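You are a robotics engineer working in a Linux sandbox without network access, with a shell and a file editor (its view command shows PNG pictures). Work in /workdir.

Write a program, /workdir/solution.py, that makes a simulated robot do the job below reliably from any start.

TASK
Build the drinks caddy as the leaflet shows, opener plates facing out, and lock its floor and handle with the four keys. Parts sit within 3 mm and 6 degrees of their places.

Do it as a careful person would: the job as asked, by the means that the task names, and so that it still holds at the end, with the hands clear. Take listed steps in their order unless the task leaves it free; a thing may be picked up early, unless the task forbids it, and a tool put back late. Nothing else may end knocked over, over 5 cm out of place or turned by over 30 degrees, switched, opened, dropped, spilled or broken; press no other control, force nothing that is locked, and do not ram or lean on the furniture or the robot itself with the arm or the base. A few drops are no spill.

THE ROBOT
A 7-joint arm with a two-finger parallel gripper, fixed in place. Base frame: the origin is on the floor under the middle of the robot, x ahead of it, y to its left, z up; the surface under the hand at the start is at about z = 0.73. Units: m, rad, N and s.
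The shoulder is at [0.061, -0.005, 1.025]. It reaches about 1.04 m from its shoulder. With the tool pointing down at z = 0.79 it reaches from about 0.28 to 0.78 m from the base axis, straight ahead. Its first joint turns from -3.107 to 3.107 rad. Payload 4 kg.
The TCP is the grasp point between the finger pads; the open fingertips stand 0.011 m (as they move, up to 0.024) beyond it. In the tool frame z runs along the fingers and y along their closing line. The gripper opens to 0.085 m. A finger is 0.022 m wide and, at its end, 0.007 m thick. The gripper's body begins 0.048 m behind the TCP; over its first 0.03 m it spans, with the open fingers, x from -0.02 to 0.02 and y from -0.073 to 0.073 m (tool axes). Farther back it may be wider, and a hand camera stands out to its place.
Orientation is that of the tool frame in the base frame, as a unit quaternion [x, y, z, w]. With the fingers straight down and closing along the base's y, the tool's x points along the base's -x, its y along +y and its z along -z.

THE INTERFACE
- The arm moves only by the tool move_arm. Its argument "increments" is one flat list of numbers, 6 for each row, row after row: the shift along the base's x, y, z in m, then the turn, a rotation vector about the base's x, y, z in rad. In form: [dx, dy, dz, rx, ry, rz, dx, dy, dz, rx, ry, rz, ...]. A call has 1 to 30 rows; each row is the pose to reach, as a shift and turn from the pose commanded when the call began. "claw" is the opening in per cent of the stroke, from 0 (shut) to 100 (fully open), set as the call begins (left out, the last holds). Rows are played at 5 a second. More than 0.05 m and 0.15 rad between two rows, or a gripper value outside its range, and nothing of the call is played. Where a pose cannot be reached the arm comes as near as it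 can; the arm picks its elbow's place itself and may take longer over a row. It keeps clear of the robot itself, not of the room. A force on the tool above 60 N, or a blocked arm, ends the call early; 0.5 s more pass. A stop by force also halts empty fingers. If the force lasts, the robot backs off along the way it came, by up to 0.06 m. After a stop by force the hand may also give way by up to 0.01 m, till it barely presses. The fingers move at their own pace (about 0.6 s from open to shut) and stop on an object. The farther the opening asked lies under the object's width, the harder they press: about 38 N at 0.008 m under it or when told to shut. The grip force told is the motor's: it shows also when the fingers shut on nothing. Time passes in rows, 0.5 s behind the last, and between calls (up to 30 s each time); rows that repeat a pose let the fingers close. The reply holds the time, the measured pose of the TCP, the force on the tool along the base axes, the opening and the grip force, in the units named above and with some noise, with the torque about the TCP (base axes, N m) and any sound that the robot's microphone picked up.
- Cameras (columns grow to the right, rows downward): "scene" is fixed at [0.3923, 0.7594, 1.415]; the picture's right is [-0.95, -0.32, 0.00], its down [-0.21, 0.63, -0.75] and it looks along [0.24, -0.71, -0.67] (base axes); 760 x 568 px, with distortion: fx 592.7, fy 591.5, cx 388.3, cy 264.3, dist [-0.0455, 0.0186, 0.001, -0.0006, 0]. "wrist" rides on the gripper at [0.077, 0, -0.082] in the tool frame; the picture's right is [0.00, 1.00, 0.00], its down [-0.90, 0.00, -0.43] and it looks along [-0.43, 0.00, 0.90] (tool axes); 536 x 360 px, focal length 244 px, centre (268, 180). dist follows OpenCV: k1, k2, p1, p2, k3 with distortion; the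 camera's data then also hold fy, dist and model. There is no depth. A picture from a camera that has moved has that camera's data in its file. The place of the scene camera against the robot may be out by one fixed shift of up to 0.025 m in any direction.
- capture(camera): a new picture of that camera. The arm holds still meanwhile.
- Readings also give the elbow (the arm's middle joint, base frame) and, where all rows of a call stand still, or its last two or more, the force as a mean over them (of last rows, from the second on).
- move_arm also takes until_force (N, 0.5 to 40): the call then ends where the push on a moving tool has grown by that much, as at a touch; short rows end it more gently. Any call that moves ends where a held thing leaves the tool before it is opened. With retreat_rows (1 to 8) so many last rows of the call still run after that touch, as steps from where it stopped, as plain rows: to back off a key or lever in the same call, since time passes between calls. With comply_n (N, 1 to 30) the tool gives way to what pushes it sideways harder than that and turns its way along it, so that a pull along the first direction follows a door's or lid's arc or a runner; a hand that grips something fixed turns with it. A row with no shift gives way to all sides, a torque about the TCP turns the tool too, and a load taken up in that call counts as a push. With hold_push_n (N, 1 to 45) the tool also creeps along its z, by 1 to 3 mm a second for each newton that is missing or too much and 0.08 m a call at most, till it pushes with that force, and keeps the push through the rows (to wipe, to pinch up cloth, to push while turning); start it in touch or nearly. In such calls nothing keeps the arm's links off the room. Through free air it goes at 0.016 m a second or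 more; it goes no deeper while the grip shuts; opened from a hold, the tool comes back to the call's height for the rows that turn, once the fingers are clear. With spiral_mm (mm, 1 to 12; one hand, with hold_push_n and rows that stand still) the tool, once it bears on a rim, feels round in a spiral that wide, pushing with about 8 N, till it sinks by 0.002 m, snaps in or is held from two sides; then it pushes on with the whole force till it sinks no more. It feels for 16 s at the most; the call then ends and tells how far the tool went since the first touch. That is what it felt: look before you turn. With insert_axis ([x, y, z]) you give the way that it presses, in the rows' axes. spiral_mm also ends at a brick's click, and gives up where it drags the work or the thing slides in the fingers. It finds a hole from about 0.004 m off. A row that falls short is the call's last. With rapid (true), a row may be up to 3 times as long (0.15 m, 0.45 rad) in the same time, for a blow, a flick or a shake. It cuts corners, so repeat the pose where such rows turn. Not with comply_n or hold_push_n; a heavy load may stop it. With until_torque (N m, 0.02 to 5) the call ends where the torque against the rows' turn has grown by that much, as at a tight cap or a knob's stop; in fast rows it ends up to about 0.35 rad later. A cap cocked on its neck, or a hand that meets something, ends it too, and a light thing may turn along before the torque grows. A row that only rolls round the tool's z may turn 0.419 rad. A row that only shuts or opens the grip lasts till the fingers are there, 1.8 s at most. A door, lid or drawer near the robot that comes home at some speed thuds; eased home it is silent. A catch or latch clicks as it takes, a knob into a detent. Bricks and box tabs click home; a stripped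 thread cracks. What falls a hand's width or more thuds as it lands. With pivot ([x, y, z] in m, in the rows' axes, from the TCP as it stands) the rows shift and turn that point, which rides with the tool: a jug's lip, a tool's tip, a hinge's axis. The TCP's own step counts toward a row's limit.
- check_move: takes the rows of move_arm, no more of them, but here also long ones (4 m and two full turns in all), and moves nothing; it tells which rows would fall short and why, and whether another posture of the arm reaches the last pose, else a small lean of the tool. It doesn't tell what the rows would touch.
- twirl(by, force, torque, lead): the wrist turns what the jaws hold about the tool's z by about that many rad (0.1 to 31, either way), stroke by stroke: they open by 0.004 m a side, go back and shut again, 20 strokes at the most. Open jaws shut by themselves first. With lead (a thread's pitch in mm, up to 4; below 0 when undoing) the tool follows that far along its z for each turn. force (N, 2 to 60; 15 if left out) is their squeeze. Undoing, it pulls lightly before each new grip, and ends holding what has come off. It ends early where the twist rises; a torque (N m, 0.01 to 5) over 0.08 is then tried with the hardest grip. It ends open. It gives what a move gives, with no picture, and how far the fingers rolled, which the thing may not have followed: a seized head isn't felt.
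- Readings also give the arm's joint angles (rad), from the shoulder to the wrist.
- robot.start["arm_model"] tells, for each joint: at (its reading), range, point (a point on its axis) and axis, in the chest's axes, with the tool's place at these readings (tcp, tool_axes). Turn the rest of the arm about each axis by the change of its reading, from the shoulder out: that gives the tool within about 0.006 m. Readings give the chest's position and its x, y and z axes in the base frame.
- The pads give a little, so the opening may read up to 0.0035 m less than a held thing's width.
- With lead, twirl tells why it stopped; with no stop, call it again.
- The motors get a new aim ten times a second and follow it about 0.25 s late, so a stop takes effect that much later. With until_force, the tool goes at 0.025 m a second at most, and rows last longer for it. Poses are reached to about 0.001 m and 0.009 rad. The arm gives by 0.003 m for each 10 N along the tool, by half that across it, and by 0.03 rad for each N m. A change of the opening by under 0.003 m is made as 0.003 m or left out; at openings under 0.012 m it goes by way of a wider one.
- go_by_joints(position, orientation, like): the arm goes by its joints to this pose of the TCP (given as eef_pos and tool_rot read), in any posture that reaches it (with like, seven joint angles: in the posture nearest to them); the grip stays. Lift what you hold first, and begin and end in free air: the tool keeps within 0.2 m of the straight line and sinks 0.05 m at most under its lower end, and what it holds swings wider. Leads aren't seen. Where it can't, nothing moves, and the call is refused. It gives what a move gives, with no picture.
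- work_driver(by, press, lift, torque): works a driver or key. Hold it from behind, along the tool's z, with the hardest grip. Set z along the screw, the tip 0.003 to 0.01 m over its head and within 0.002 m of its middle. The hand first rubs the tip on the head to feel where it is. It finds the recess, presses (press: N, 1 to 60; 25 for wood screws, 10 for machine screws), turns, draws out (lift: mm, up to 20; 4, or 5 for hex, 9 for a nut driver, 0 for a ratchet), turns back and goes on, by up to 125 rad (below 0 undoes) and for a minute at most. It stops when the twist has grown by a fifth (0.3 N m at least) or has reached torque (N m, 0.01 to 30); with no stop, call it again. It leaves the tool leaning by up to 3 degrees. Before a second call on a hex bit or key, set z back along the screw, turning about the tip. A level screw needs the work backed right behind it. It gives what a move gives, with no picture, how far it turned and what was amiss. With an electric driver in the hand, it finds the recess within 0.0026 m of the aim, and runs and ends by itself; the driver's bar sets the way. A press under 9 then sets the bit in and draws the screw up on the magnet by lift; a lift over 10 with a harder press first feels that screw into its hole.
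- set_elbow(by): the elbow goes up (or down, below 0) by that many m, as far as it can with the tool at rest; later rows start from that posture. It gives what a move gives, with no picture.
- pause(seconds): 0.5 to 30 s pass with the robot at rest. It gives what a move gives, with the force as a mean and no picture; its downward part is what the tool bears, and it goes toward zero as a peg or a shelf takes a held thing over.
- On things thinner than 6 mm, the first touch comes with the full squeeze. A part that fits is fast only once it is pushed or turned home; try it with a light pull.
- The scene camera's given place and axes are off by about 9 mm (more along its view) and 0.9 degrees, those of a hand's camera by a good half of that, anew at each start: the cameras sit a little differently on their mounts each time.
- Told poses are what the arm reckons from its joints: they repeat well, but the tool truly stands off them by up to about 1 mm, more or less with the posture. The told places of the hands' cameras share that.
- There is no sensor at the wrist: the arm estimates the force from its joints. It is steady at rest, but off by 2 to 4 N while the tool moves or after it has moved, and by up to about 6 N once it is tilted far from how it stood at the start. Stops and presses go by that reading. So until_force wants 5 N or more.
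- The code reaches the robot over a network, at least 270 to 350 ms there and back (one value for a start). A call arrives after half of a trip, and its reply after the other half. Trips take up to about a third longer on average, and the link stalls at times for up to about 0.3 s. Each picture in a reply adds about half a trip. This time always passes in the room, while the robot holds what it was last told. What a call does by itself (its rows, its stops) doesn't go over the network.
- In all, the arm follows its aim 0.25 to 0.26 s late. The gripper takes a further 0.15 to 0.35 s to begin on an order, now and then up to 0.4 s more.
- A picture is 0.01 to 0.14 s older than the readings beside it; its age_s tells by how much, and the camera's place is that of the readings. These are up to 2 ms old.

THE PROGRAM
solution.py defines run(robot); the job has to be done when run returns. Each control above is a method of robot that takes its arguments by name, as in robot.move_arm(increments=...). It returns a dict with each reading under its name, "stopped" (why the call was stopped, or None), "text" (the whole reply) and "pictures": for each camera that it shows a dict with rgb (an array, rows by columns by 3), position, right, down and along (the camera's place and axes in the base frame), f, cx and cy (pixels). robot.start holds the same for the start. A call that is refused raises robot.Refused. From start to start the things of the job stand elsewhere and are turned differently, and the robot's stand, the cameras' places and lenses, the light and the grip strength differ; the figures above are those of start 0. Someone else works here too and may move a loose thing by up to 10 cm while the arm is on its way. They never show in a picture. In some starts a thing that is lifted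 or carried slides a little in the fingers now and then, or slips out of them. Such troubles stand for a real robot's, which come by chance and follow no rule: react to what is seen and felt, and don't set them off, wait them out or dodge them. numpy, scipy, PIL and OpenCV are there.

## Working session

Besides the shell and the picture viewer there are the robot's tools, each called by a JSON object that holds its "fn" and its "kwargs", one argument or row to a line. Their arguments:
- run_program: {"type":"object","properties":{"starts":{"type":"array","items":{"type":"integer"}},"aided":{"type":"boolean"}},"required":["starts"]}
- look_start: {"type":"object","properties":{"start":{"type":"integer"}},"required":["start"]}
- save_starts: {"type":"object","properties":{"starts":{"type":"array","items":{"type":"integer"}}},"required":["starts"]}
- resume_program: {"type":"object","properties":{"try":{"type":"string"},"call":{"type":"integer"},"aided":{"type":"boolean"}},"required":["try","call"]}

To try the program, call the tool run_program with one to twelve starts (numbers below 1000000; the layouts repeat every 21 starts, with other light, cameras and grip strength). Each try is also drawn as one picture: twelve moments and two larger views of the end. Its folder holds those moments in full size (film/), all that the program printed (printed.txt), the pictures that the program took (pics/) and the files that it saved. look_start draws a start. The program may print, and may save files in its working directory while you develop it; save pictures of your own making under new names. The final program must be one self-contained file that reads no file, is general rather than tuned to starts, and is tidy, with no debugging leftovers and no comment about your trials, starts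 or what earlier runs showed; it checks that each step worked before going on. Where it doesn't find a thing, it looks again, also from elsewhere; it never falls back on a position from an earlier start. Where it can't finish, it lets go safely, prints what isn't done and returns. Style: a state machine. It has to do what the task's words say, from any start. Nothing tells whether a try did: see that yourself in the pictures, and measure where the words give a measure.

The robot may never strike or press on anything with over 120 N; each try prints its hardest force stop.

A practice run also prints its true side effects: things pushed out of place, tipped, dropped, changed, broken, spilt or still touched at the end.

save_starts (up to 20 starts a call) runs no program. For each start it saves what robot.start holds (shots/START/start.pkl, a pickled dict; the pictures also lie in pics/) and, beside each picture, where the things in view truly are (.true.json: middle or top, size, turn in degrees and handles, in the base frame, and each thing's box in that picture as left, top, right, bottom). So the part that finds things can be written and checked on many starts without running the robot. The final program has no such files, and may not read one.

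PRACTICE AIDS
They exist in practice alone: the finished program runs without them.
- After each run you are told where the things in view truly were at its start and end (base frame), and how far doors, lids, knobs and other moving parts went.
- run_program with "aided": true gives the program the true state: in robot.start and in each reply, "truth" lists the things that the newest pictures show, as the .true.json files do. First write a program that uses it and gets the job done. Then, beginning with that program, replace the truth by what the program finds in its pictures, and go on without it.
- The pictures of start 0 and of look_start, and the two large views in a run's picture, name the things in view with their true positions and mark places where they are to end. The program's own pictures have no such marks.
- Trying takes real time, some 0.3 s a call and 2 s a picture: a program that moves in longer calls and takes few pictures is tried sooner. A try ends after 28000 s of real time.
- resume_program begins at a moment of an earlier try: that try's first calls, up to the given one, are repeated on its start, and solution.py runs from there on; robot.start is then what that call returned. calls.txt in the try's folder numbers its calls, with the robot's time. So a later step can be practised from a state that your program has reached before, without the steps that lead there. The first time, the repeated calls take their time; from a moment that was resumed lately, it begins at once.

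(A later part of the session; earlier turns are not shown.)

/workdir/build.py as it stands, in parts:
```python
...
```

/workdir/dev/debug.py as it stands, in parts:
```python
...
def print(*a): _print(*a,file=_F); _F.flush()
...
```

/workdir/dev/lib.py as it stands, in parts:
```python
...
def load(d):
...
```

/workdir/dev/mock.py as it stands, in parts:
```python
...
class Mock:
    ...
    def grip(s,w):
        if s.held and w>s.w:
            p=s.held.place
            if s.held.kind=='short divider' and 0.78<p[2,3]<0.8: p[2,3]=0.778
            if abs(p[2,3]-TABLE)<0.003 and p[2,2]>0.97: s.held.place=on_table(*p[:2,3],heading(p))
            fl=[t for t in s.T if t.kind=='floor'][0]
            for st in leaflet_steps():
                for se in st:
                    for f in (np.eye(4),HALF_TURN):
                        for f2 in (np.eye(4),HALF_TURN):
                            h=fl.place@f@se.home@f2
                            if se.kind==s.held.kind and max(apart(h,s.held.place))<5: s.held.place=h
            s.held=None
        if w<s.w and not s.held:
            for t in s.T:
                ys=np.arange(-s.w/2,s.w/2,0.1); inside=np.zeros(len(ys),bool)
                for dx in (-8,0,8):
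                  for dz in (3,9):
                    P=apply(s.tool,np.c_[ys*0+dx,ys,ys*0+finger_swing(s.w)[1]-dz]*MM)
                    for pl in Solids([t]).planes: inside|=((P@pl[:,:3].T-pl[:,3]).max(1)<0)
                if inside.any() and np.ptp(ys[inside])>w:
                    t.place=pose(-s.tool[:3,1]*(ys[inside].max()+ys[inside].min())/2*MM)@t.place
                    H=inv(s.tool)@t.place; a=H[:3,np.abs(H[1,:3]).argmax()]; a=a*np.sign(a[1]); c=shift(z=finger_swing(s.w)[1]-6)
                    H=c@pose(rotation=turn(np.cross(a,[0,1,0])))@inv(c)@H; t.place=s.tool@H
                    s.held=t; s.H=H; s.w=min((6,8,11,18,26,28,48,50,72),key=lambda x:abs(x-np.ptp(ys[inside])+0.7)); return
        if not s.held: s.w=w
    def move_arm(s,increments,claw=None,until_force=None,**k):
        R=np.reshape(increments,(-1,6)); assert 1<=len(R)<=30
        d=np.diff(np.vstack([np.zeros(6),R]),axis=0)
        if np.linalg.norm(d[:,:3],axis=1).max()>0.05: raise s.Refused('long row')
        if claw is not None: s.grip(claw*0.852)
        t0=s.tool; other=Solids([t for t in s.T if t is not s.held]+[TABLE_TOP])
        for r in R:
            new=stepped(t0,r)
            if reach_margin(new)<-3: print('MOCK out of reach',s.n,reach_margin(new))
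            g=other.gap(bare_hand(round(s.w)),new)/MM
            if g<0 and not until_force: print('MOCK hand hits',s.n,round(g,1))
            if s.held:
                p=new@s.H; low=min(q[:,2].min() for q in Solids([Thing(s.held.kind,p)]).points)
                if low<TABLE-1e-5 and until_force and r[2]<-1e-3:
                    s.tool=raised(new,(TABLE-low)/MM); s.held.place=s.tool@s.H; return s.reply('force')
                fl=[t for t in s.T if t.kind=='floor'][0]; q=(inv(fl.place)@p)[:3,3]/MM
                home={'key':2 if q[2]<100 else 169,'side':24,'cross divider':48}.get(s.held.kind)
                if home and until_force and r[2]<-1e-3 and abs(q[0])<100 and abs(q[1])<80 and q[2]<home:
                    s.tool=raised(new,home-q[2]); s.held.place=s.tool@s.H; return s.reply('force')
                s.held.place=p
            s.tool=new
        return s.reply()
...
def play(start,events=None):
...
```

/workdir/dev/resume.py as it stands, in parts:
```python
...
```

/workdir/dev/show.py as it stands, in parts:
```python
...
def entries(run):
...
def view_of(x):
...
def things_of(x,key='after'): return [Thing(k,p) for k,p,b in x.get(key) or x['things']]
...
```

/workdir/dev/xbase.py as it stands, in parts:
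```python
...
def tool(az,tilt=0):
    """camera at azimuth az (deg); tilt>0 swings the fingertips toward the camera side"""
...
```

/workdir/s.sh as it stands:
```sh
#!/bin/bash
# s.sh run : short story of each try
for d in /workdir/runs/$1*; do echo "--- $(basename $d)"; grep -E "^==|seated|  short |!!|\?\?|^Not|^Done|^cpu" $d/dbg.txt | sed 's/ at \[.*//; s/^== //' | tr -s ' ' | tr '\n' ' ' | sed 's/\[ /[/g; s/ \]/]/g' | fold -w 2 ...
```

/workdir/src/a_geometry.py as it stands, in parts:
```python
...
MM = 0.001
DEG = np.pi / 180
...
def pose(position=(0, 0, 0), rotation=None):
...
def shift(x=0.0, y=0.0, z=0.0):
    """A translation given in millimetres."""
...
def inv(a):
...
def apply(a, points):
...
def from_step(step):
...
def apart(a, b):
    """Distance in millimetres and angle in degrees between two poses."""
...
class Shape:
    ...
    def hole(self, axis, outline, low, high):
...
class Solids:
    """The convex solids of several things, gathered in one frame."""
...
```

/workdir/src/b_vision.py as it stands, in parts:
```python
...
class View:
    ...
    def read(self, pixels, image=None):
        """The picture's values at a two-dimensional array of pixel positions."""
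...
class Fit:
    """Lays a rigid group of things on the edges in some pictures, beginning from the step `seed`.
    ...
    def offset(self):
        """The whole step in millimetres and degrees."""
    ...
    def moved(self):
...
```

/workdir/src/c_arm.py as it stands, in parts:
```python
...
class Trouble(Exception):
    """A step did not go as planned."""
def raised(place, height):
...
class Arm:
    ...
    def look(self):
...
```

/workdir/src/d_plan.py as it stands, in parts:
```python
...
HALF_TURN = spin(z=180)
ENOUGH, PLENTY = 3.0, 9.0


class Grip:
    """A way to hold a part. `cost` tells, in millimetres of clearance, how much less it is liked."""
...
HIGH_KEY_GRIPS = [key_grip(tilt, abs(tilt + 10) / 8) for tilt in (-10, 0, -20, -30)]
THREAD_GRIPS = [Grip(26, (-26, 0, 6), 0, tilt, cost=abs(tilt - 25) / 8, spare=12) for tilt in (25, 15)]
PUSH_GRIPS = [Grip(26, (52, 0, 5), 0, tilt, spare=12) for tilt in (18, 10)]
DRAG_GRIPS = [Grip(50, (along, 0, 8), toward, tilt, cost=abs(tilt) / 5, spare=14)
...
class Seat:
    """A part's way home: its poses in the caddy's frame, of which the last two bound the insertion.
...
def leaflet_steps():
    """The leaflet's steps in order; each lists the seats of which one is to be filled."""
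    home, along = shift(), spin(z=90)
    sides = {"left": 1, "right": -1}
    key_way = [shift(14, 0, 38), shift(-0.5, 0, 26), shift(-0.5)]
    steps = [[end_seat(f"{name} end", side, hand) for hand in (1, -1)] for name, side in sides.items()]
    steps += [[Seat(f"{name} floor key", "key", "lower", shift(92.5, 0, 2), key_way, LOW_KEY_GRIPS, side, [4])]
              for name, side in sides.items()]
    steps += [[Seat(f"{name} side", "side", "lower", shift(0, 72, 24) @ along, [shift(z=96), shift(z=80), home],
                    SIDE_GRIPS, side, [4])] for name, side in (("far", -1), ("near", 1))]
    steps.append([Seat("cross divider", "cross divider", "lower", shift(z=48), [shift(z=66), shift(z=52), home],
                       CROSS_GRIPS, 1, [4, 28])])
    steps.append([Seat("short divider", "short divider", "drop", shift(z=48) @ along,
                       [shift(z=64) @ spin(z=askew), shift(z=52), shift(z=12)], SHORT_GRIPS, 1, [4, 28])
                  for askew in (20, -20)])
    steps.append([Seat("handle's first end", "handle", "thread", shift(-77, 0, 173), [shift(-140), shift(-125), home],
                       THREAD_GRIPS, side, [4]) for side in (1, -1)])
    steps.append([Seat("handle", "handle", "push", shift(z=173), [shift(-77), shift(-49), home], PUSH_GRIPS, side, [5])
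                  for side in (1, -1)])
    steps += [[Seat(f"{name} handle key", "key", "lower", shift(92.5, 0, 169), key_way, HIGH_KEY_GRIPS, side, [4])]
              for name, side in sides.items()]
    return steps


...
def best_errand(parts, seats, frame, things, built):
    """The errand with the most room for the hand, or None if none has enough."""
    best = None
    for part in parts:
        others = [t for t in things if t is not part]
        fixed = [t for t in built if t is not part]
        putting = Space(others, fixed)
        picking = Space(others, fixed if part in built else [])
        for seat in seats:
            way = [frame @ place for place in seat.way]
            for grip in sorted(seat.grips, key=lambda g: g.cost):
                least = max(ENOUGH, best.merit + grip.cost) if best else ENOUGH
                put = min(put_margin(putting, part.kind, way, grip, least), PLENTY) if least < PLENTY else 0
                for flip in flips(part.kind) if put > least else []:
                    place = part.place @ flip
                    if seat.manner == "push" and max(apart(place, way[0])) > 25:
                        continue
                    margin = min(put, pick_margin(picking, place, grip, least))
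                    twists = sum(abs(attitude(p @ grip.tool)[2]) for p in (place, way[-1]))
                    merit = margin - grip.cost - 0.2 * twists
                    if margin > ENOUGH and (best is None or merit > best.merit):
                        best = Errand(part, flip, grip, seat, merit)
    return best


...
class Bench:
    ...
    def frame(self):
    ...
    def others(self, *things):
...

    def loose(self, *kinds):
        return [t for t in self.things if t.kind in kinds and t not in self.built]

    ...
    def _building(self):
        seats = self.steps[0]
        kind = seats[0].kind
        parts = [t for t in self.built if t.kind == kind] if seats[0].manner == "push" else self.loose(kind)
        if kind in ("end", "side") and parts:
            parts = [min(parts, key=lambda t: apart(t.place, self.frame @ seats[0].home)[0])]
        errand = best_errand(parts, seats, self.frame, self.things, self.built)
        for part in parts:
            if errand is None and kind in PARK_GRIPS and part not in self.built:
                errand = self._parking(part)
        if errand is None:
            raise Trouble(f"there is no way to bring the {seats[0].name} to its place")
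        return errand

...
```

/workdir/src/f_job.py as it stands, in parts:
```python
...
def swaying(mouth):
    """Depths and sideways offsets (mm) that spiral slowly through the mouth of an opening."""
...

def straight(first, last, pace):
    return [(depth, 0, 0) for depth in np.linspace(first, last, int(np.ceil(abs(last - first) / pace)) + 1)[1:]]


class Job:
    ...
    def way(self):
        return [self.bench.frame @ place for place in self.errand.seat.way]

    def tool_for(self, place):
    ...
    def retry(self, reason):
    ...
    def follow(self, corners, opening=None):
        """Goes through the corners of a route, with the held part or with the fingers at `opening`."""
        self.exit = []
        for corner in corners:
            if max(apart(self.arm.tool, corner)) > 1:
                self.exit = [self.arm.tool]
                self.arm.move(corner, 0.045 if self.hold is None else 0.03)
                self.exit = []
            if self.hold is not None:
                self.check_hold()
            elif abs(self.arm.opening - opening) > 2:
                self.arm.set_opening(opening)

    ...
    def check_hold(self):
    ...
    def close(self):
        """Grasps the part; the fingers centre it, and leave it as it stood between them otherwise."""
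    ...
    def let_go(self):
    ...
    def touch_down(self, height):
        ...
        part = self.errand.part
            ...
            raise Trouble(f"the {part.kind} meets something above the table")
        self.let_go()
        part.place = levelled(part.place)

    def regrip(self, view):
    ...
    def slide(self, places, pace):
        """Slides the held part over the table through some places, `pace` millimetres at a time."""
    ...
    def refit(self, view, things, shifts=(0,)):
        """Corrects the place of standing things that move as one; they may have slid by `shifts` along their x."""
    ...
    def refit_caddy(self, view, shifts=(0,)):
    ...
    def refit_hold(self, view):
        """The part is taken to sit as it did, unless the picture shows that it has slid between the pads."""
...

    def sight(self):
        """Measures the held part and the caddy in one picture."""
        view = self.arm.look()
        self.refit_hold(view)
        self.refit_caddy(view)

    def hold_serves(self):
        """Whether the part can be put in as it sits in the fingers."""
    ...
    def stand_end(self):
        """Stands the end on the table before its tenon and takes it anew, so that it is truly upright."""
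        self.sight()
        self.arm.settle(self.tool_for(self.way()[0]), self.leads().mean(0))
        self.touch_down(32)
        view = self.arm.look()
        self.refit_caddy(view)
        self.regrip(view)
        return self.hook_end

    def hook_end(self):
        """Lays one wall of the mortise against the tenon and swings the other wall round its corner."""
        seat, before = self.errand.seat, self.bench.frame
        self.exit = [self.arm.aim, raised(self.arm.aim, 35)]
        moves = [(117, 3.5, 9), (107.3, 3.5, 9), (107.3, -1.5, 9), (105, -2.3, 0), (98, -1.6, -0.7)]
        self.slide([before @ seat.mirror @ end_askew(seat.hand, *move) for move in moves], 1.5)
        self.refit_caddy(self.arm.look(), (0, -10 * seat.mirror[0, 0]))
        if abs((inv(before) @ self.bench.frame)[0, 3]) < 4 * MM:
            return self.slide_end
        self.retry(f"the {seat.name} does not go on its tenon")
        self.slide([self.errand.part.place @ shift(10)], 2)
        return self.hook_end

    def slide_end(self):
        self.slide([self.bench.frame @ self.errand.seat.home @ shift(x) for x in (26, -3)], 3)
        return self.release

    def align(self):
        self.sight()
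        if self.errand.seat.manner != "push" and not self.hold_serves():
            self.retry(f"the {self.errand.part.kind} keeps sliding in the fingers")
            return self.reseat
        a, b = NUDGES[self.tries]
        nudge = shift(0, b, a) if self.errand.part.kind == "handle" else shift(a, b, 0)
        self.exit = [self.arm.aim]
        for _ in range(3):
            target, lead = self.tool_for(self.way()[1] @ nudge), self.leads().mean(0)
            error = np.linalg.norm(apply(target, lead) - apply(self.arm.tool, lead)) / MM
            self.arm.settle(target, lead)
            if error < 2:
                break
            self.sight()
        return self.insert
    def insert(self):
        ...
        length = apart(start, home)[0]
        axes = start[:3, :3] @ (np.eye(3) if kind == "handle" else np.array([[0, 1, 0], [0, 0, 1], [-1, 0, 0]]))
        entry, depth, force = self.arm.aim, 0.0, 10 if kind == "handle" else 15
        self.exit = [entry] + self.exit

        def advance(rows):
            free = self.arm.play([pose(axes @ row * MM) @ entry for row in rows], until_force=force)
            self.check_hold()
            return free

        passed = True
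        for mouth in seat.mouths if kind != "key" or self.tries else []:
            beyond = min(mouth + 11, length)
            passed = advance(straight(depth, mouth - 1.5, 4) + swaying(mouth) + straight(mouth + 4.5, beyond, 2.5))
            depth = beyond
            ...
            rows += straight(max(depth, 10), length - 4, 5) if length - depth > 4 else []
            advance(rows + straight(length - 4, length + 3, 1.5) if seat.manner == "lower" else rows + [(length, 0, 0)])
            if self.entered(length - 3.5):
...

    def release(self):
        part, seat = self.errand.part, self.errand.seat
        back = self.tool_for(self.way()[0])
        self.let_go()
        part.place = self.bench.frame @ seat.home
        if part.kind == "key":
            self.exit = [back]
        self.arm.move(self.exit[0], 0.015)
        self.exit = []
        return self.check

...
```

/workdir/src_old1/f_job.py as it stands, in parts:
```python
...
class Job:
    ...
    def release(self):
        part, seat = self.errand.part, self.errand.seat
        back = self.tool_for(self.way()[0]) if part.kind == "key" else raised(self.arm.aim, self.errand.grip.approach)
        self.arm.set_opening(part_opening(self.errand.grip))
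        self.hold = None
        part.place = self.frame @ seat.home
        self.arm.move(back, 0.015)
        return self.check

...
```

```bash
cd /workdir && grep -E "^X|refit" runs/018_start58/dbg.txt | cut -c1-220; tail -5 runs/018_start58/dbg.txt | cut -c1-200
```

```text
    refit floor x9 score 0.89 n760 off [ 1.54 -0.08  1.04  0.02  0.03 -0.13]
    refit handle x1 score 0.97 n172 off [ 0.17 -0.69 -0.42  0.    0.   -0.31]
    refit_hold handle x1 score 0.82 n130 off [ 0.14  0.07  0.05 -0.   -0.02 -0.07]
    refit floor x9 score 0.89 n834 off [-0.14 -0.02  0.88  0.02  0.03  0.03]
    refit_hold handle x1 score 0.85 n160 off [ 0.16 -0.27  0.06 -0.01 -0.02 -0.22]
    refit floor x9 score 0.85 n730 off [ 0.89  0.06  0.03 -0.   -0.02  0.05]
X 0 0 [13.6 -0.1  0.4] [ 0.11 -0.09  0.04] e[0.525, 0.13, 0.836]t3 e[0.516, -0.03, 0.836]t0 f[0.52, 0.048, 0.742]t0 h[0.518, 0.014, 0.912]t0
X 0 0.7 [13.7  0.1  0.3] [ 0.14 -0.02  0.08] e[0.524, 0.125, 0.836]t0 e[0.516, -0.03, 0.836]t0 f[0.52, 0.048, 0.742]t0 h[0.518, 0.015, 0.912]t0
X 0 1.4 [12.6 -0.3  1.1] [0.15 0.11 0.05] e[0.524, 0.13, 0.836]t2 e[0.516, -0.024, 0.836]t3 f[0.52, 0.049, 0.742]t0 h[0.518, 0.014, 0.912]t0
X 0 2.1 [13.  -0.1  2.5] [0.32 0.59 0.  ] e[0.525, 0.133, 0.836]t2 e[0.516, -0.022, 0.836]t2 f[0.52, 0.052, 0.742]t0 h[0.518, 0.014, 0.912]t1
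X 0 -0.7 [14.1 -0.   0.5] [0.3  0.51 0.15] e[0.524, 0.13, 0.836]t0 e[0.516, -0.023, 0.836]t1 f[0.52, 0.052, 0.742]t0 h[0.518, 0.015, 0.911]t0
X 0 -1.4 [13.7 -0.2 -0.8] [0.1  0.22 0.1 ] e[0.525, 0.133, 0.836]t2 e[0.516, -0.023, 0.836]t1 f[0.52, 0.052, 0.742]t0 h[0.518, 0.014, 0.911]t1
X 0.7 0.7 [13.9  0.1  0.2] [ 0.05 -0.07  0.15] e[0.524, 0.129, 0.836]t0 e[0.516, -0.026, 0.836]t0 f[0.52, 0.051, 0.742]t0 h[0.518, 0.015, 0.911]t0
X -0.7 0.7 [13.  -0.8  0.4] [ 0.13 -0.   -0.  ] e[0.525, 0.132, 0.836]t2 e[0.516, -0.023, 0.836]t2 f[0.52, 0.052, 0.742]t0 h[0.519, 0.014, 0.911]t0
X 0.7 0 [13.   0.5 -0.1] [0.04 0.1  0.26] e[0.524, 0.129, 0.836]t0 e[0.516, -0.023, 0.836]t2 f[0.52, 0.052, 0.742]t0 h[0.518, 0.014, 0.911]t0
X -0.7 0 [14.3 -0.9  0.1] [0.11 0.02 0.05] e[0.525, 0.132, 0.836]t2 e[0.516, -0.024, 0.836]t1 f[0.52, 0.052, 0.742]t0 h[0.519, 0.015, 0.911]t0
X 0 0.7 [13.8 -0.2  0.4] [ 0.1  -0.06  0.25] e[0.525, 0.13, 0.836]t0 e[0.516, -0.026, 0.836]t0 f[0.52, 0.051, 0.742]t0 h[0.519, 0.015, 0.911]t0
X 0 0 [14.3  0.1  0.2] [ 0.01 -0.05 -0.17] e[0.525, 0.128, 0.836]t0 e[0.516, -0.027, 0.836]t1 f[0.52, 0.051, 0.742]t0 h[0.518, 0.015, 0.911]t0
    [47] 504s move 9 [ 0.69 13.99 -0.74 -0.01  0.02  0.13] u10 -> [0.5211, 0.0615, 0.9318] R[-0.  -0.   0.2] F[0.2, -1.4, -1.2] T[0.59, -0.23, 0.24] w25.9 el1.40 
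    [48] picture 23
X 0 0 [14.3  0.1  0.2] [ 0.01 -0.05 -0.17] e[0.525, 0.128, 0.836]t0 e[0.516, -0.027, 0.836]t1 f[0.52, 0.051, 0.742]t0 h[0.518, 0.015, 0.911]t0
    [49] 506s move 3 [ -0.76 -14.15   0.02  -0.01   0.03   0.05] u10 -> [0.52, 0.0492, 0.9332] R[ 0.4 -0.1  0.1] F[1.0, 4.3, 1.1] T[0.3, -0.06, 0.06] w25.9 el1.40 
cpu 2
```

```bash
cd /workdir/dev && cat > x6.py <<'E'
from show import *
def lean(x):
    v=view_of(x); T=things_of(x); built=[t for t,y in zip(T,x['things']) if y[2]]; h=T[x['part']]
    if x['hold'] is not None: h.place=v.tool@x['hold']
    out=''
    for e in [t for t in built if t.kind=='end']:
        f=Fit([v],[e],Solids([t for t in T if t is not e]),e.place,[1,0.5,0.3,0.1,3,0.3],{4:5,0:2})
        p=apply(f.moved()[0].place,[0,0,0.106]); tr=[t for t in x['truth'] if t['name']=='caddy end' and np.linalg.norm(np.array(t['centre'])-p)<0.03]
        top=apply(inv(e.place)@f.moved()[0].place,[0,0,0.182])[0]/MM
        out+=f" | s{f.score:.2f} n{f.count} {f.offset[[0,4]]} top {top:.1f} y {p[1]*1000:.1f} true {[(t['centre'][1],t['tilt']) for t in tr]}"
    return out
for run,idx in (('017_start35',(59,60,61)),('017_start58',(63,64,65,66,68,69,70))):
    L=entries(run)
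    for i in idx: print(run,i,lean(L[i]))
L=pickle.load(open('/workdir/runs/018_start58/log.pkl','rb'))
for i in range(10,len(L)):
    L[i]['picture']['rgb']=cv2.imdecode(L[i]['picture']['rgb'],1); print(i,lean(L[i]))
E
python x6.py
```

```text
017_start35 59  | s0.00 n0 [0. 0.] top 0.0 y 307.7 true [(0.309, 0)] | s0.85 n122 [-0.38  0.27] top 0.5 y 154.5 true [(0.155, 0)]
017_start35 60  | s0.00 n0 [0. 0.] top 0.0 y 307.7 true [(0.309, 0)] | s0.90 n152 [-0.28  0.13] top 0.1 y 154.7 true [(0.155, 0)]
017_start35 61  | s0.00 n0 [0. 0.] top 0.0 y 307.9 true [(0.309, 0)] | s0.88 n175 [ 0.72 -0.65] top -1.3 y 155.3 true [(0.155, 1)]
017_start58 63  | s0.00 n0 [-0.  0.] top -0.0 y 123.2 true [(0.125, 0)] | s0.87 n132 [-0.14  0.03] top -0.0 y -30.4 true [(-0.03, 0)]
017_start58 64  | s0.00 n0 [-0.  0.] top 0.0 y 123.0 true [(0.125, 0)] | s0.91 n158 [-0.3   0.19] top 0.3 y -30.8 true [(-0.03, 0)]
017_start58 65  | s0.00 n0 [-0.  0.] top -0.0 y 122.3 true [(0.125, 0)] | s0.92 n178 [-0.17  0.07] top 0.1 y -31.4 true [(-0.031, 0)]
017_start58 66  | s0.91 n84 [1.77 0.01] top 1.8 y 124.7 true [(0.125, 0)] | s0.87 n146 [0.99 0.02] top 1.1 y -31.9 true [(-0.031, 0)]
017_start58 68  | s0.92 n230 [-0.14  0.25] top 0.7 y 124.7 true [(0.125, 0)] | s0.87 n83 [1.38 0.62] top 3.4 y -31.9 true [(-0.031, 0)]
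017_start58 69  | s0.71 n269 [-0.56  0.17] top -0.0 y 124.5 true [(0.125, 0)] | s0.56 n8 [-0.02 -0.07] top -0.2 y -28.8 true [(-0.028, 2)]
017_start58 70  | s0.71 n267 [-2.24  4.04] top 10.6 y 131.2 true [(0.132, 4)] | s0.00 n0 [-0.  0.] top 0.0 y -27.8 true [(-0.028, 1)]
10  | s0.92 n229 [-0.07  0.23] top 0.7 y 124.7 true [(0.125, 0)] | s0.86 n85 [1.14 0.69] top 3.3 y -31.8 true [(-0.031, 0)]
11  | s0.66 n268 [-0.87  0.19] top -0.3 y 124.7 true [(0.125, 0)] | s0.82 n19 [-2.    0.06] top -1.8 y -26.7 true [(-0.031, 0)]
12  | s0.70 n241 [-1.52  3.01] top 8.0 y 129.3 true [(0.13, 3)] | s0.00 n0 [0.   3.75] top 11.9 y -35.5 true [(-0.03, 0)]
13  | s0.79 n208 [-0.79 -0.16] top -1.3 y 124.1 true [(0.125, 0)] | s0.00 n0 [-2.    3.75] top 9.9 y -33.5 true [(-0.03, 0)]
14  | s0.74 n216 [0.64 2.  ] top 7.0 y 129.6 true [(0.13, 2)] | s0.50 n1 [-2.05 -0.14] top -2.5 y -26.2 true [(-0.024, 3)]
15  | s0.82 n283 [3.03 1.95] top 9.2 y 131.8 true [(0.133, 2)] | s0.67 n2 [-0.01 -0.3 ] top -1.0 y -28.0 true [(-0.022, 2)]
16  | s0.85 n212 [3.4  0.12] top 3.8 y 128.8 true [(0.13, 0)] | s0.00 n0 [-2.    3.75] top 9.9 y -33.5 true [(-0.023, 1)]
17  | s0.74 n286 [2.3 2.3] top 9.6 y 131.8 true [(0.133, 2)] | s0.00 n0 [0.03 0.93] top 3.0 y -30.3 true [(-0.023, 1)]
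18  | s0.84 n212 [ 3.34 -0.01] top 3.3 y 128.5 true [(0.129, 0)] | s0.00 n0 [-2.    3.75] top 9.9 y -33.5 true [(-0.026, 0)]
19  | s0.83 n215 [2.65 1.69] top 8.0 y 131.0 true [(0.132, 2)] | s0.00 n0 [-2.    3.75] top 9.9 y -33.5 true [(-0.023, 2)]
20  | s0.82 n212 [ 3.08 -0.02] top 3.0 y 128.3 true [(0.129, 0)] | s0.83 n20 [-2.05 -1.58] top -7.1 y -23.6 true [(-0.023, 2)]
21  | s0.85 n260 [2.99 1.96] top 9.2 y 131.8 true [(0.132, 2)] | s0.00 n0 [0.   3.75] top 11.9 y -35.5 true [(-0.024, 1)]
22  | s0.82 n212 [3.07 0.44] top 4.5 y 129.1 true [(0.13, 0)] | s0.00 n0 [0.  2.5] top 7.9 y -33.2 true [(-0.026, 0)]
23  | s0.85 n211 [ 3.31 -0.39] top 2.1 y 127.8 true [(0.128, 0)] | s0.00 n0 [-0.  0.] top 0.0 y -28.6 true [(-0.027, 1)]
```

```bash
cd /workdir && python - <<'E'
p='src/d_plan.py'; s=open(p).read()
s=s.replace('''THREAD_GRIPS = [Grip(26, (-26, 0, 6), 0, tilt, cost=abs(tilt - 25) / 8, spare=12) for tilt in (25, 15)]
PUSH_GRIPS = [Grip(26, (52, 0, 5), 0, tilt, spare=12) for tilt in (18, 10)]''',
'''THREAD_GRIPS = [Grip(26, (-26, 0, 1.5 + 11 * np.sin(tilt * DEG)), 0, tilt, cost=(44 - tilt) / 8, spare=12)
                for tilt in (44, 34, 24)]
PUSH_GRIPS = [Grip(26, (50, 0, 5), 0, tilt, spare=12) for tilt in (18, 10)]''')
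s=s.replace('''    steps.append([Seat("handle's first end", "handle", "thread", shift(-77, 0, 173), [shift(-140), shift(-125), home],
                       THREAD_GRIPS, side, [4]) for side in (1, -1)])
    steps.append([Seat("handle", "handle", "push", shift(z=173), [shift(-77), shift(-49), home], PUSH_GRIPS, side, [5])
                  for side in (1, -1)])
    steps += [[Seat(f"{name} handle key", "key", "lower", shift(92.5, 0, 169), key_way, HIGH_KEY_GRIPS, side, [4])]''',
'''    steps.append([Seat("handle's first end", "handle", "thread", shift(-77, 0, SILL),
                       [shift(x, 0, 0.9) for x in (-140, -125, 0)], THREAD_GRIPS, side, [4]) for side in (1, -1)])
    steps.append([Seat("handle", "handle", "push", shift(z=SILL), [shift(-77), shift(-49, 0, 0.8), shift(z=0.8)],
                       PUSH_GRIPS, side, [5]) for side in (1, -1)])
    steps += [[Seat(f"{name} handle key", "key", "lower", shift(92.5, 0, SILL - 4), key_way, HIGH_KEY_GRIPS, side, [4])]''')
s=s.replace('''ENOUGH, PLENTY = 3.0, 9.0
''','''ENOUGH, PLENTY = 3.0, 9.0
SILL = 172.3
''')
s=s.replace('''    def loose(self, *kinds):''','''    def fitted(self, kind):
        return [t for t in self.built if t.kind == kind]

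    def seated(self, seat, place):
        """A pose of a seat in the base frame; the handle's keys go with the handle, which can slide."""
        slack = [t.place[:2, 3] - self.frame[:2, 3] for t in self.fitted("handle") if seat.kind == "key"]
        return pose(np.r_[sum(slack, np.zeros(2)), 0]) @ self.frame @ place

    def loose(self, *kinds):''')
s=s.replace('''[t for t in self.built if t.kind == kind] if seats[0].manner''','''self.fitted(kind) if seats[0].manner''')
s=s.replace('''max(apart(place, way[0])) > 25''','''apart(place, way[0])[1] > 90''')
open(p,'w').write(s)

p='src/f_job.py'; s=open(p).read()
s=s.replace('''        return [self.bench.frame @ place for place in self.errand.seat.way]''','''        return [self.bench.seated(self.errand.seat, place) for place in self.errand.seat.way]''')
s=s.replace('''def straight(first''','''def searching(mouth, radius):
    """A closer and slower spiral, for an end that gives way to a blocked handle and falls back when it is free."""
    share = np.linspace(0, 1, 54)
    radius, angle = radius * np.interp(share, (0, 0.93, 1), (0, 1, 0)), share * 9 * np.pi
    return list(zip(mouth + 0.5 + 3.5 * share, radius * np.cos(angle), radius * np.sin(angle)))


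def wriggling(length):
    """A stroke that nods and shakes, so that the handle does not bind in its hole."""
    beats = [(0, 1.3), (0, 0), (0, -1.1), (0, 0), (1.1, 0), (0, 0), (-1.1, 0), (0, 0)] * int(abs(length) // 14 + 1)
    return [(length * (k + 1) / len(beats), *beat) for k, beat in enumerate(beats)]


def straight(first''')
s=s.replace('''    def sight(self):
        """Measures the held part and the caddy in one picture."""
        view = self.arm.look()
        self.refit_hold(view)
        self.refit_caddy(view)
''','''    def refit_hole(self, view, shifts):
        """Places the caddy by the end that the handle is to pass; returns how far (mm) that end's hole leans away."""
        seat, part = self.errand.seat, self.errand.part
        run = self.bench.frame @ seat.mirror
        ends = sorted(self.bench.fitted("end"), key=lambda t: (inv(run) @ t.place)[0, 3])
        end = ends[seat.manner == "push"]
        foot = pose(end.place[:3, 3], run[:3, :3])
        fit = max((Fit([view], [end], Solids(self.bench.others(end)), foot, [2, 2, 0.3, 0.05, 3, 1.5], search, (x, 0, 0, 0, 0, 0))
                   for x in shifts for search in (None, {0: 5, 1: 3, 4: 5})), key=lambda f: f.score - 0.003 * abs(f.offset[0]))
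        print("    hole", round(fit.score, 2), fit.count, fit.offset)
        if fit.score < 0.5:
            raise Trouble("the caddy is not where it was")
        move = foot @ from_step(fit.offset * Fit.UNIT * (1, 1, 0, 0, 0, 1)) @ inv(foot)
        for thing in self.bench.built:
            if thing is not part:
                thing.place = move @ thing.place
        return (SILL + 9) * np.sin(fit.offset[4] * DEG)

    def sight(self, shifts=(0,)):
        """Measures the held part and its seat in one picture."""
        view = self.arm.look()
        self.refit_hold(view)
        if self.errand.part.kind == "handle":
            return self.refit_hole(view, shifts)
        self.refit_caddy(view)
        for handle in self.bench.fitted("handle"):
            self.refit(view, [handle])
        return 0.0

    def shortfall(self, lean=0.0):
        """How far (mm) the handle still has to go through a hole that leans away."""
        return -(inv(self.way()[-1]) @ self.errand.part.place)[0, 3] / MM + lean

    def advance(self, rows, origin, force):
        """Goes through depths and sideways offsets (mm) on the part's way in; returns False if it was stopped."""
        turned = np.eye(3) if self.errand.part.kind == "handle" else np.array([[0, 1, 0], [0, 0, 1], [-1, 0, 0]])
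        axes = self.way()[-1][:3, :3] @ turned
        free = self.arm.play([pose(axes @ row * MM) @ origin for row in rows], until_force=force)
        self.check_hold()
        return free
''')
s=s.replace('''            self.sight()
        return self.insert
''','''            self.sight()
        return self.enter_hole if self.errand.part.kind == "handle" else self.insert

    def enter_hole(self):
        """Feels for the hole with the handle's tip; an end that leans away shows that the tip is blocked."""
        mouth, entry = self.errand.seat.mouths[0], self.arm.aim
        self.exit = [entry] + self.exit
        before = self.shortfall()
        self.advance(straight(0, mouth, 2) + searching(mouth, 2.2 if self.tries else 1.3) + straight(mouth + 4, mouth + 10, 2), entry, 10)
        gone = before - self.shortfall(0)
        lean = self.sight((0, 6))
        gone = before - self.shortfall(lean)
        print("    gone", round(gone - mouth, 1), "lean", round(lean, 1))
        if gone > mouth + 4.5:
            return self.thread if self.errand.seat.manner == "thread" else self.centre_handle
        self.retry(f"the {self.errand.seat.name} does not go in")
        self.arm.move(entry, 0.005)
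        return self.align

    def thread(self):
        """Works the handle through the first end until it balances there."""
        stroke = self.shortfall()
        for _ in range(10):
            stroke = min(stroke, 40)
            self.advance(wriggling(stroke), self.arm.aim, 12)
            stroke = self.shortfall(self.sight(np.linspace(0, stroke, 5)))
            print("    short", round(stroke, 1))
            if abs(stroke) < 2.5:
                return self.release
        raise Trouble("the handle binds in the first end")

    def centre_handle(self):
        """Lets the handle lie in both ends, measures it there and shifts it, until it stands out evenly."""
        part, grip = self.errand.part, self.errand.grip
        stroke = 8.0
        self.advance(wriggling(stroke), self.arm.aim, 12)
        for _ in range(8):
            self.let_go()
            view = self.arm.look()
            self.refit_caddy(view, np.linspace(0, stroke, 4) * self.errand.seat.mirror[0, 0])
            self.refit(view, [part], (0, -6, 6))
            stroke = self.shortfall()
            print("    short", round(stroke, 1))
            if abs(stroke) < 1:
                return self.release
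            self.close()
            self.advance([(0, 0, 0.7)] + [(x, y, z + 0.7) for x, y, z in wriggling(stroke)] + [(stroke, 0, 0)], self.arm.aim, 12)
        raise Trouble("the handle does not come to the middle")
''')
s=s.replace('''        gone = before - self.shortfall(0)
''','')
s=s.replace('''        axes = start[:3, :3] @ (np.eye(3) if kind == "handle" else np.array([[0, 1, 0], [0, 0, 1], [-1, 0, 0]]))
        entry, depth, force = self.arm.aim, 0.0, 10 if kind == "handle" else 15
        self.exit = [entry] + self.exit

        def advance(rows):
            free = self.arm.play([pose(axes @ row * MM) @ entry for row in rows], until_force=force)
            self.check_hold()
            return free

        passed = True
''','''        entry, depth, passed = self.arm.aim, 0.0, True
        self.exit = [entry] + self.exit
''')
s=s.replace('''passed = advance(straight(depth, mouth - 1.5, 4) + swaying(mouth) + straight(mouth + 4.5, beyond, 2.5))''','''passed = self.advance(straight(depth, mouth - 1.5, 4) + swaying(mouth) + straight(mouth + 4.5, beyond, 2.5), entry, 15)''')
s=s.replace('''            advance(rows + straight(length - 4, length + 3, 1.5) if seat.manner == "lower" else rows + [(length, 0, 0)])''','''            rows += straight(length - 4, length + 3, 1.5) if seat.manner == "lower" else [(length, 0, 0)]
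            self.advance(rows, entry, 15)''')
s=s.replace('''        self.let_go()
        part.place = self.bench.frame @ seat.home
        if part.kind == "key":''','''        if self.hold is not None:
            self.let_go()
        part.place = self.bench.seated(seat, seat.home)
        if part.kind == "key":''')
s=s.replace('''        back = self.tool_for(self.way()[0])
        if self.hold is not None:
            self.let_go()
        part.place = self.bench.seated(seat, seat.home)
        if part.kind == "key":
            self.exit = [back]
''','''        back = self.tool_for(self.way()[0]) if part.kind == "key" else raised(self.arm.aim, self.errand.grip.approach)
        if self.hold is not None:
            self.let_go()
        part.place, self.exit = self.bench.seated(seat, seat.home), [back]
''')
s=s.replace('''        self.refit_caddy(view)
        part.place = self.bench.frame @ seat.home
''','''        self.refit_caddy(view)
        part.place = self.bench.seated(seat, seat.home)
''')
open(p,'w').write(s)
p='dev/mock.py'; s=open(p).read()
s=s.replace("home={'key':2 if q[2]<100 else 169,","home={'key':2 if q[2]<100 else 168.3,").replace("max(apart(h,s.held.place))<5:","max(apart(h,s.held.place))<3:")
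open(p,'w').write(s)
E
sed -i 's/seated|  short |/seated|  short |lean|/' s.sh; python build.py && cd dev && (OMP_NUM_THREADS=1 python t_plan.py;  OMP_NUM_THREADS=1 python mock.py 16 & OMP_NUM_THREADS=1 python mock.py 14; wait); cd ..; ./s.sh mock16; ./s.sh mock14
```

```text
1679 lines
1 9 9 6 5 9 9 8 9 8 8 6 4 1s
0 P:handle395/7 P:key33/5 D:floor15/8 9 9 5 6 8 9 2 9 7 8 6 6 1s
3 P:handle284/7 P:key35/6 9 9 6 6 9 9 8 9 8 8 6 6 1s
2 P:handle352/9 P:key165/4 P:key153/6 9 7 6 6 8 9 6 9 6 8 6 6 2s
4 P:key21/5 P:key23/9 9 9 6 6 8 9 2 9 8 9 6 6 1s
5 P:handle62/4 P:key93/4 P:key99/4 D:floor15/9 7 9 5 6 9 6 5 9 6 8 6 P:key14/5 4 1s
6 P:handle84/8 9 8 6 5 9 9 8 9 7 9 6 4 1s
7 P:key97/6 9 9 6 6 9 9 8 9 2 8 6 6 1s
9 P:key64/3 9 6 6 5 9 9 6 9 8 8 6 6 1s
8 P:handle236/8 P:key27/9 P:key32/6 P:key35/7 9 9 5 6 9 9 7 9 8 8 6 5 1s
11 P:key52/3 P:key25/7 D:floor15/9 9 9 5 6 9 8 3 9 4 8 6 5 1s
10 P:handle343/5 P:key27/9 9 7 6 6 9 9 8 9 6 8 5 5 1s
12 P:handle47/8 P:key136/0 P:key77/-2 D:floor15/8 9 9 6 6 9 9 8 9 7 8 6 5 1s
13 P:handle340/7 P:key17/7 9 9 6 6 9 9 8 9 8 8 6 5 1s
14 9 9 6 5 9 9 7 9 8 9 6 6 0s
16 P:handle112/7 P:key9/7 9 9 6 6 9 9 8 9 6 8 5 5 1s
15 P:handle229/7 P:key97/5 D:floor0/8 7 9 6 6 8 9 5 9 8 8 6 5 1s
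18 P:key43/8 9 9 6 6 9 9 2 9 8 9 6 P:key119/3 6 1s
17 P:handle378/5 P:key139/4 P:key120/-3 P:handle20/7 D:floor15/8 9 9 6 6 8 9 7 9 6 8 6 P:key20/6 6 2s
19 P:handle23/8 P:key44/9 9 9 6 6 9 9 8 9 8 8 6 5 1s
Not done: the floor is not where it was

mock 14 142 calls 11 s
Done: the caddy is built and locked.

mock 16 324 calls 28 s
--- mock16
handle's spot on the table: handle key's spot on the table: key left end: end  seated 0.9 0.92 158 [-2.8 -0.6 0.8 -0.1 -0.1 -0.1] right end: end  seated 0.9 0.9 159 [-3.5 -1.1 1.6 -0.3 0. -0.2] left floor key: key  seated 0.97 0.97 51 [0.5 -0.2 -0.9 -0.1 0.2 0.1] right floor key: key  seated 0.98 0.98 63 [2. -0. 1.5 -0. -0.8 0.1] far side: side  seated 0.36 0.35 148 [-0.4 2.5 1.7 1.6 -0.2 -0.3] near side: side  seated 0.62 0.55 153 [0.9 -3.1 3.9 -1.1 -0.5 0.3] cross divider: cross divider  seated 0.9 0.9 243 [1.8 -1.4 1.6 -0.5 0.2 0.6] short divider: short divider  seated 0.83 0.76 48 [0. 5. -10.8 -0.2 0. -0.1] handle's first end: handle  gone 8.8 lean 1.1  short 71.6  short 31.7  short 0.1  seated 0.99 0.99 259 [-0.3 -0.1 0.8 -0. -0.4 -0.1] handle: handle  gone 10.2 lean -0.0  short 26.2  short -3.0  short -0.2  seated 0.99 0.98 178 [0.4 0.2 -1.2 0. -0.7 -0.1] left handle key: key  seated 0.91 0.79 64 [1.5 0. 1.1 -0.1 -1.6 0.1] right handle key: key  seated 0.86 0.86 63 [-1.6 0.4 1.1 0.2 0.4 -0.2] Done: the caddy is built and locked. cpu 27 
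--- mock14
left end: end  seated 0.9 0.9 159 [-3.2 0.7 1.6 0.3 0. 0.1] right end: end  seated 0.91 0.9 159 [-3.4 -0.6 0.8 -0.2 -0.1 -0.] left floor key: key  seated 0.98 0.98 63 [4.4 -0. 1.3 0.2 -0.9 0.1] right floor key: key  seated 0.98 0.98 63 [1.8 -0. 1.1 -0. -0.5 -0.1] far side: side  seated 0.37 0.35 135 [-1. 0. -3.5 0.2 -0.1 -0.3] near side: side !! trouble in align : the floor is not where it was Not done: the floor is not where it was cpu 10 
```

```bash
cd /workdir && sed -i "s/max(apart(h,s.held.place))<3:/max(apart(h,s.held.place))<(1.5 if se.kind=='handle' else 5):/" dev/mock.py && python build.py
```

```text
1679 lines
```

{"fn": "run_program", "kwargs": {
  "starts": [35,58,64,67,72,76],
  "aided": true
}}

```text
start 35: the program ran to its end; ended at 488 s after 255 calls; force stops 0; side effects: caddy handle is still touched; picture: runs/019_start35/film.png
truly, at the start (base frame, m): caddy floor middle [0.545, 0.233, 0.742], turned 85.0 degrees; caddy end middle [0.571, 0.424, 0.844], turned 105.0 degrees; caddy side middle [0.556, 0.478, 0.774], turned -75.0 degrees; cross divider middle [0.542, 0.528, 0.762], turned -75.0 degrees; caddy end middle [0.549, -0.092, 0.844], turned -94.0 degrees; caddy side middle [0.546, -0.148, 0.774], turned -94.0 degrees; short divider middle [0.542, -0.2, 0.762], turned -94.0 degrees; caddy handle middle [0.675, 0.085, 0.739], turned -93.0 degrees; tusk key middle [0.423, 0.503, 0.751], turned -101.0 degrees; tusk key middle [0.361, 0.16, 0.751], turned 21.0 degrees; tusk key middle [0.42, -0.126, 0.751], turned -112.0 degrees; tusk key middle [0.405, 0.455, 0.751], turned -73.0 degrees; key block middle [0.418, 0.17, 0.742], turned -90.0 degrees; end rack middle [0.557, 0.474, 0.743], turned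 -75.0 degrees
truly, at the end (base frame, m): caddy floor middle [0.547, 0.343, 0.742], turned 88.0 degrees; caddy end middle [0.551, 0.424, 0.836], turned 88.0 degrees; caddy side middle [0.62, 0.343, 0.792], turned -2.0 degrees; cross divider middle [0.548, 0.347, 0.804], turned 87.0 degrees; caddy end middle [0.544, 0.272, 0.837], turned -93.0 degrees; caddy side middle [0.476, 0.349, 0.792], turned -2.0 degrees; caddy handle middle [0.543, 0.265, 0.912], turned -96.0 degrees; tusk key middle [0.544, 0.251, 0.754], turned -93.0 degrees; tusk key middle [0.361, 0.16, 0.751], turned 21.0 degrees; tusk key middle [0.405, 0.455, 0.751], turned -73.0 degrees; key block middle [0.418, 0.17, 0.742], turned -90.0 degrees; caddy leaflet middle [0.863, 0.211, 0.863], turned -84.0 degrees; end rack middle [0.559, 0.529, 0.743], turned -90.0 degrees; board rack middle [0.546, -0.143, 0.743], turned -94.0 degrees
Not done: the handle binds in the first end

start 58: the program ran to its end; ended at 302 s after 189 calls; force stops 0; side effects: caddy key2 is still touched; picture: runs/019_start58/film.png
truly, at the start (base frame, m): caddy floor middle [0.52, 0.049, 0.742], turned -91.0 degrees; caddy end middle [0.592, 0.328, 0.844], turned 85.0 degrees; caddy side middle [0.596, 0.384, 0.774], turned -95.0 degrees; cross divider middle [0.601, 0.436, 0.762], turned -95.0 degrees; caddy end middle [0.576, -0.167, 0.844], turned -111.0 degrees; caddy side middle [0.556, -0.22, 0.774], turned -111.0 degrees; short divider middle [0.537, -0.268, 0.762], turned -111.0 degrees; caddy handle middle [0.637, 0.151, 0.739], turned 87.0 degrees; tusk key middle [0.413, 0.238, 0.751], turned 57.0 degrees; tusk key middle [0.452, -0.14, 0.751], turned -149.0 degrees;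 tusk key middle [0.397, -0.222, 0.751], turned 28.0 degrees; tusk key middle [0.413, -0.096, 0.751], turned -128.0 degrees; board rack middle [0.557, -0.216, 0.743], turned -111.0 degrees; caddy leaflet middle [0.793, -0.023, 0.863], turned -96.0 degrees; key block middle [0.368, 0.07, 0.742], turned -90.0 degrees
truly, at the end (base frame, m): caddy floor middle [0.521, 0.048, 0.742], turned -93.0 degrees; caddy end middle [0.524, 0.126, 0.836], turned 87.0 degrees; caddy side middle [0.596, 0.384, 0.774], turned -95.0 degrees; cross divider middle [0.601, 0.436, 0.762], turned -95.0 degrees; caddy end middle [0.517, -0.03, 0.836], turned -92.0 degrees; caddy side middle [0.556, -0.22, 0.774], turned -111.0 degrees; short divider middle [0.537, -0.268, 0.762], turned -111.0 degrees; caddy handle middle [0.588, 0.252, 0.739], turned -21.0 degrees; tusk key middle [0.526, 0.141, 0.753], turned 87.0 degrees; tusk key middle [0.452, -0.14, 0.751], turned -149.0 degrees; tusk key middle [0.516, -0.05, 0.775], turned -92.0 degrees; tusk key middle [0.388, -0.086, 0.751], turned -103.0 degrees; board rack middle [0.557, -0.216, 0.743], turned -111.0 degrees; key block middle [0.368, 0.07, 0.742], turned -90.0 degrees; caddy leaflet middle [0.793, -0.023, 0.863], turned -96.0 degrees; oil bottle middle [0.658, -0.48, 0.767], turned -90.0 degrees
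Not done: the right floor key does not go in

start 64: the program ran to its end; ended at 192 s after 105 calls; force stops 0; side effects: none; picture: runs/019_start64/film.png
truly, at the start (base frame, m): caddy floor middle [0.56, 0.07, 0.742], turned -102.0 degrees; caddy end middle [0.49, 0.378, 0.844], turned 89.0 degrees; caddy side middle [0.491, 0.434, 0.774], turned -91.0 degrees; cross divider middle [0.492, 0.486, 0.762], turned -91.0 degrees; caddy end middle [0.614, -0.124, 0.844], turned -93.0 degrees; caddy side middle [0.611, -0.18, 0.774], turned -93.0 degrees; short divider middle [0.608, -0.232, 0.762], turned -93.0 degrees; caddy handle middle [0.643, 0.368, 0.739], turned -80.0 degrees; tusk key middle [0.44, 0.31, 0.751], turned 69.0 degrees; tusk key middle [0.374, 0.329, 0.751], turned 132.0 degrees; tusk key middle [0.424, 0.031, 0.751], turned 42.0 degrees; tusk key middle [0.349, -0.051, 0.751], turned 25.0 degrees; key block middle [0.368, 0.12, 0.742], turned -90.0 degrees; end rack middle [0.491, 0.43, 0.743], turned -91.0 degrees
truly, at the end (base frame, m): caddy floor middle [0.561, 0.067, 0.742], turned -104.0 degrees; caddy end middle [0.58, 0.142, 0.836], turned 76.0 degrees; caddy side middle [0.491, 0.434, 0.774], turned -92.0 degrees; cross divider middle [0.492, 0.486, 0.762], turned -92.0 degrees; caddy end middle [0.543, -0.008, 0.836], turned -105.0 degrees; caddy side middle [0.611, -0.18, 0.774], turned -93.0 degrees; short divider middle [0.608, -0.232, 0.762], turned -93.0 degrees; caddy handle middle [0.643, 0.368, 0.739], turned -80.0 degrees; tusk key middle [0.447, 0.209, 0.736], turned -166.0 degrees; tusk key middle [0.424, 0.031, 0.751], turned 42.0 degrees; tusk key middle [0.349, -0.051, 0.751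], turned 25.0 degrees; key block middle [0.368, 0.12, 0.742], turned -90.0 degrees; end rack middle [0.491, 0.43, 0.743], turned -92.0 degrees; caddy leaflet middle [0.813, 0.158, 0.863], turned -89.0 degrees
Not done: the arm did not get to its pose (stopped in row 5: the held thing left the tool; the commanded pose is now the measured one)

start 67: the program ran to its end; ended at 399 s after 219 calls; force stops 0; side effects: caddy side1 is still touched; picture: runs/019_start67/film.png
truly, at the start (base frame, m): caddy floor middle [0.557, 0.245, 0.742], turned -90.0 degrees; caddy end middle [0.564, 0.441, 0.844], turned 84.0 degrees; caddy side middle [0.57, 0.497, 0.774], turned -96.0 degrees; cross divider middle [0.576, 0.549, 0.762], turned -96.0 degrees; caddy end middle [0.577, -0.023, 0.844], turned -87.0 degrees; caddy side middle [0.58, -0.079, 0.774], turned -87.0 degrees; short divider middle [0.583, -0.131, 0.762], turned -87.0 degrees; caddy handle middle [0.69, 0.212, 0.739], turned -81.0 degrees; tusk key middle [0.431, 0.413, 0.751], turned 130.0 degrees; tusk key middle [0.564, 0.039, 0.751], turned -167.0 degrees; tusk key middle [0.383, 0.047, 0.751], turned -106.0 degrees; tusk key middle [0.472, 0.07, 0.751], turned 2.0 degrees; key block middle [0.418, 0.22, 0.742], turned -90.0 degrees; board rack middle [0.58, -0.075, 0.743], turned -87.0 degrees; end rack middle [0.57, 0.493, 0.743], turned -96.0 degrees
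truly, at the end (base frame, m): caddy floor middle [0.559, 0.243, 0.742], turned -92.0 degrees; caddy end middle [0.562, 0.327, 0.836], turned 88.0 degrees; caddy side middle [0.631, 0.24, 0.79], turned 178.0 degrees; cross divider middle [0.576, 0.549, 0.762], turned -96.0 degrees; caddy end middle [0.557, 0.165, 0.836], turned -92.0 degrees; caddy side middle [0.489, 0.249, 0.856], turned -2.0 degrees; short divider middle [0.583, -0.131, 0.762], turned -87.0 degrees; caddy handle middle [0.69, 0.212, 0.739], turned -81.0 degrees; tusk key middle [0.431, 0.413, 0.751], turned 130.0 degrees; tusk key middle [0.563, 0.336, 0.754], turned -92.0 degrees; tusk key middle [0.463, 0.049, 0.751], turned 96.0 degrees; key block middle [0.418, 0.22, 0.742], turned -90.0 degrees; end rack middle [0.569, 0.493, 0.743], turned -96.0 degrees; board rack middle [0.58, -0.075, 0.743], turned -87.0 degrees; caddy leaflet middle [0.874, 0.269, 0.863], turned -79.0 degrees
Not done: the floor is not where it was

start 72: the program ran to its end; ended at 79 s after 43 calls; force stops 0; side effects: none; picture: runs/019_start72/film.png
truly, at the start (base frame, m): caddy floor middle [0.546, 0.097, 0.742], turned -89.0 degrees; caddy end middle [0.628, 0.344, 0.844], turned 101.0 degrees; caddy side middle [0.617, 0.399, 0.774], turned -79.0 degrees; cross divider middle [0.607, 0.45, 0.762], turned -79.0 degrees; caddy end middle [0.518, -0.081, 0.844], turned -75.0 degrees; caddy side middle [0.532, -0.135, 0.774], turned -75.0 degrees; short divider middle [0.546, -0.185, 0.762], turned -75.0 degrees; caddy handle middle [0.692, 0.131, 0.739], turned -81.0 degrees; tusk key middle [0.56, 0.24, 0.751], turned -46.0 degrees; tusk key middle [0.659, -0.048, 0.751],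 turned 23.0 degrees; tusk key middle [0.458, 0.4, 0.751], turned 61.0 degrees; tusk key middle [0.388, -0.021, 0.751], turned -103.0 degrees; key block middle [0.418, 0.12, 0.742], turned -90.0 degrees; board rack middle [0.531, -0.131, 0.743], turned -75.0 degrees; caddy leaflet middle [0.845, 0.021, 0.863], turned -89.0 degrees
truly, at the end (base frame, m): caddy floor middle [0.575, 0.134, 0.742], turned -90.0 degrees; caddy end middle [0.628, 0.344, 0.844], turned 101.0 degrees; caddy side middle [0.617, 0.399, 0.774], turned -79.0 degrees; cross divider middle [0.607, 0.45, 0.762], turned -79.0 degrees; caddy end middle [0.518, -0.081, 0.844], turned -75.0 degrees; caddy side middle [0.532, -0.135, 0.774], turned -75.0 degrees; short divider middle [0.546, -0.185, 0.762], turned -75.0 degrees; caddy handle middle [0.692, 0.131, 0.739], turned -81.0 degrees; tusk key middle [0.529, 0.296, 0.751], turned -16.0 degrees; tusk key middle [0.659, -0.048, 0.751], turned 23.0 degrees; tusk key middle [0.458, 0.4, 0.751], turned 61.0 degrees; tusk key middle [0.388, -0.021, 0.751], turned -103.0 degrees; key block middle [0.418, 0.12, 0.742], turned -90.0 degrees; end rack middle [0.618, 0.395, 0.743], turned -79.0 degrees; board rack middle [0.531, -0.131, 0.743], turned -75.0 degrees; caddy leaflet middle [0.845, 0.021, 0.863], turned -89.0 degrees
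Not done: the floor is not where it was

start 76: the program ran to its end; ended at 54 s after 27 calls; force stops 0; side effects: none; picture: runs/019_start76/film.png
truly, at the start (base frame, m): caddy floor middle [0.574, 0.062, 0.742], turned -95.0 degrees; caddy end middle [0.587, 0.237, 0.844], turned 97.0 degrees; caddy side middle [0.579, 0.293, 0.774], turned -83.0 degrees; cross divider middle [0.573, 0.344, 0.762], turned -83.0 degrees; caddy end middle [0.661, -0.186, 0.844], turned -103.0 degrees; caddy side middle [0.648, -0.24, 0.774], turned -103.0 degrees; short divider middle [0.637, -0.291, 0.762], turned -103.0 degrees; caddy handle middle [0.703, 0.032, 0.739], turned -87.0 degrees; tusk key middle [0.455, -0.136, 0.751], turned 150.0 degrees; tusk key middle [0.547, -0.114, 0.751], turned 33.0 degrees; tusk key middle [0.386, 0.195, 0.751], turned -123.0 degrees; tusk key middle [0.425, 0.262, 0.751], turned 34.0 degrees; key block middle [0.418, 0.07, 0.742], turned -90.0 degrees; end rack middle [0.58, 0.289, 0.743], turned -83.0 degrees
truly, at the end (base frame, m): caddy floor middle [0.574, 0.062, 0.742], turned -95.0 degrees; caddy end middle [0.587, 0.237, 0.844], turned 97.0 degrees; caddy side middle [0.579, 0.293, 0.774], turned -83.0 degrees; cross divider middle [0.573, 0.344, 0.762], turned -83.0 degrees; caddy end middle [0.661, -0.186, 0.844], turned -103.0 degrees; caddy side middle [0.648, -0.24, 0.774], turned -103.0 degrees; short divider middle [0.637, -0.291, 0.762], turned -103.0 degrees; caddy handle middle [0.73, -0.021, 0.739], turned -83.0 degrees; tusk key middle [0.455, -0.136, 0.751], turned 150.0 degrees; tusk key middle [0.547, -0.114, 0.751], turned 33.0 degrees; tusk key middle [0.386, 0.195, 0.751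], turned -123.0 degrees; tusk key middle [0.425, 0.262, 0.751], turned 34.0 degrees; caddy leaflet middle [0.879, 0.066, 0.863], turned -85.0 degrees; end rack middle [0.58, 0.289, 0.743], turned -83.0 degrees; key block middle [0.418, 0.07, 0.742], turned -90.0 degrees; board rack middle [0.649, -0.237, 0.743], turned -103.0 degrees
Not done: the handle is not where it was
```

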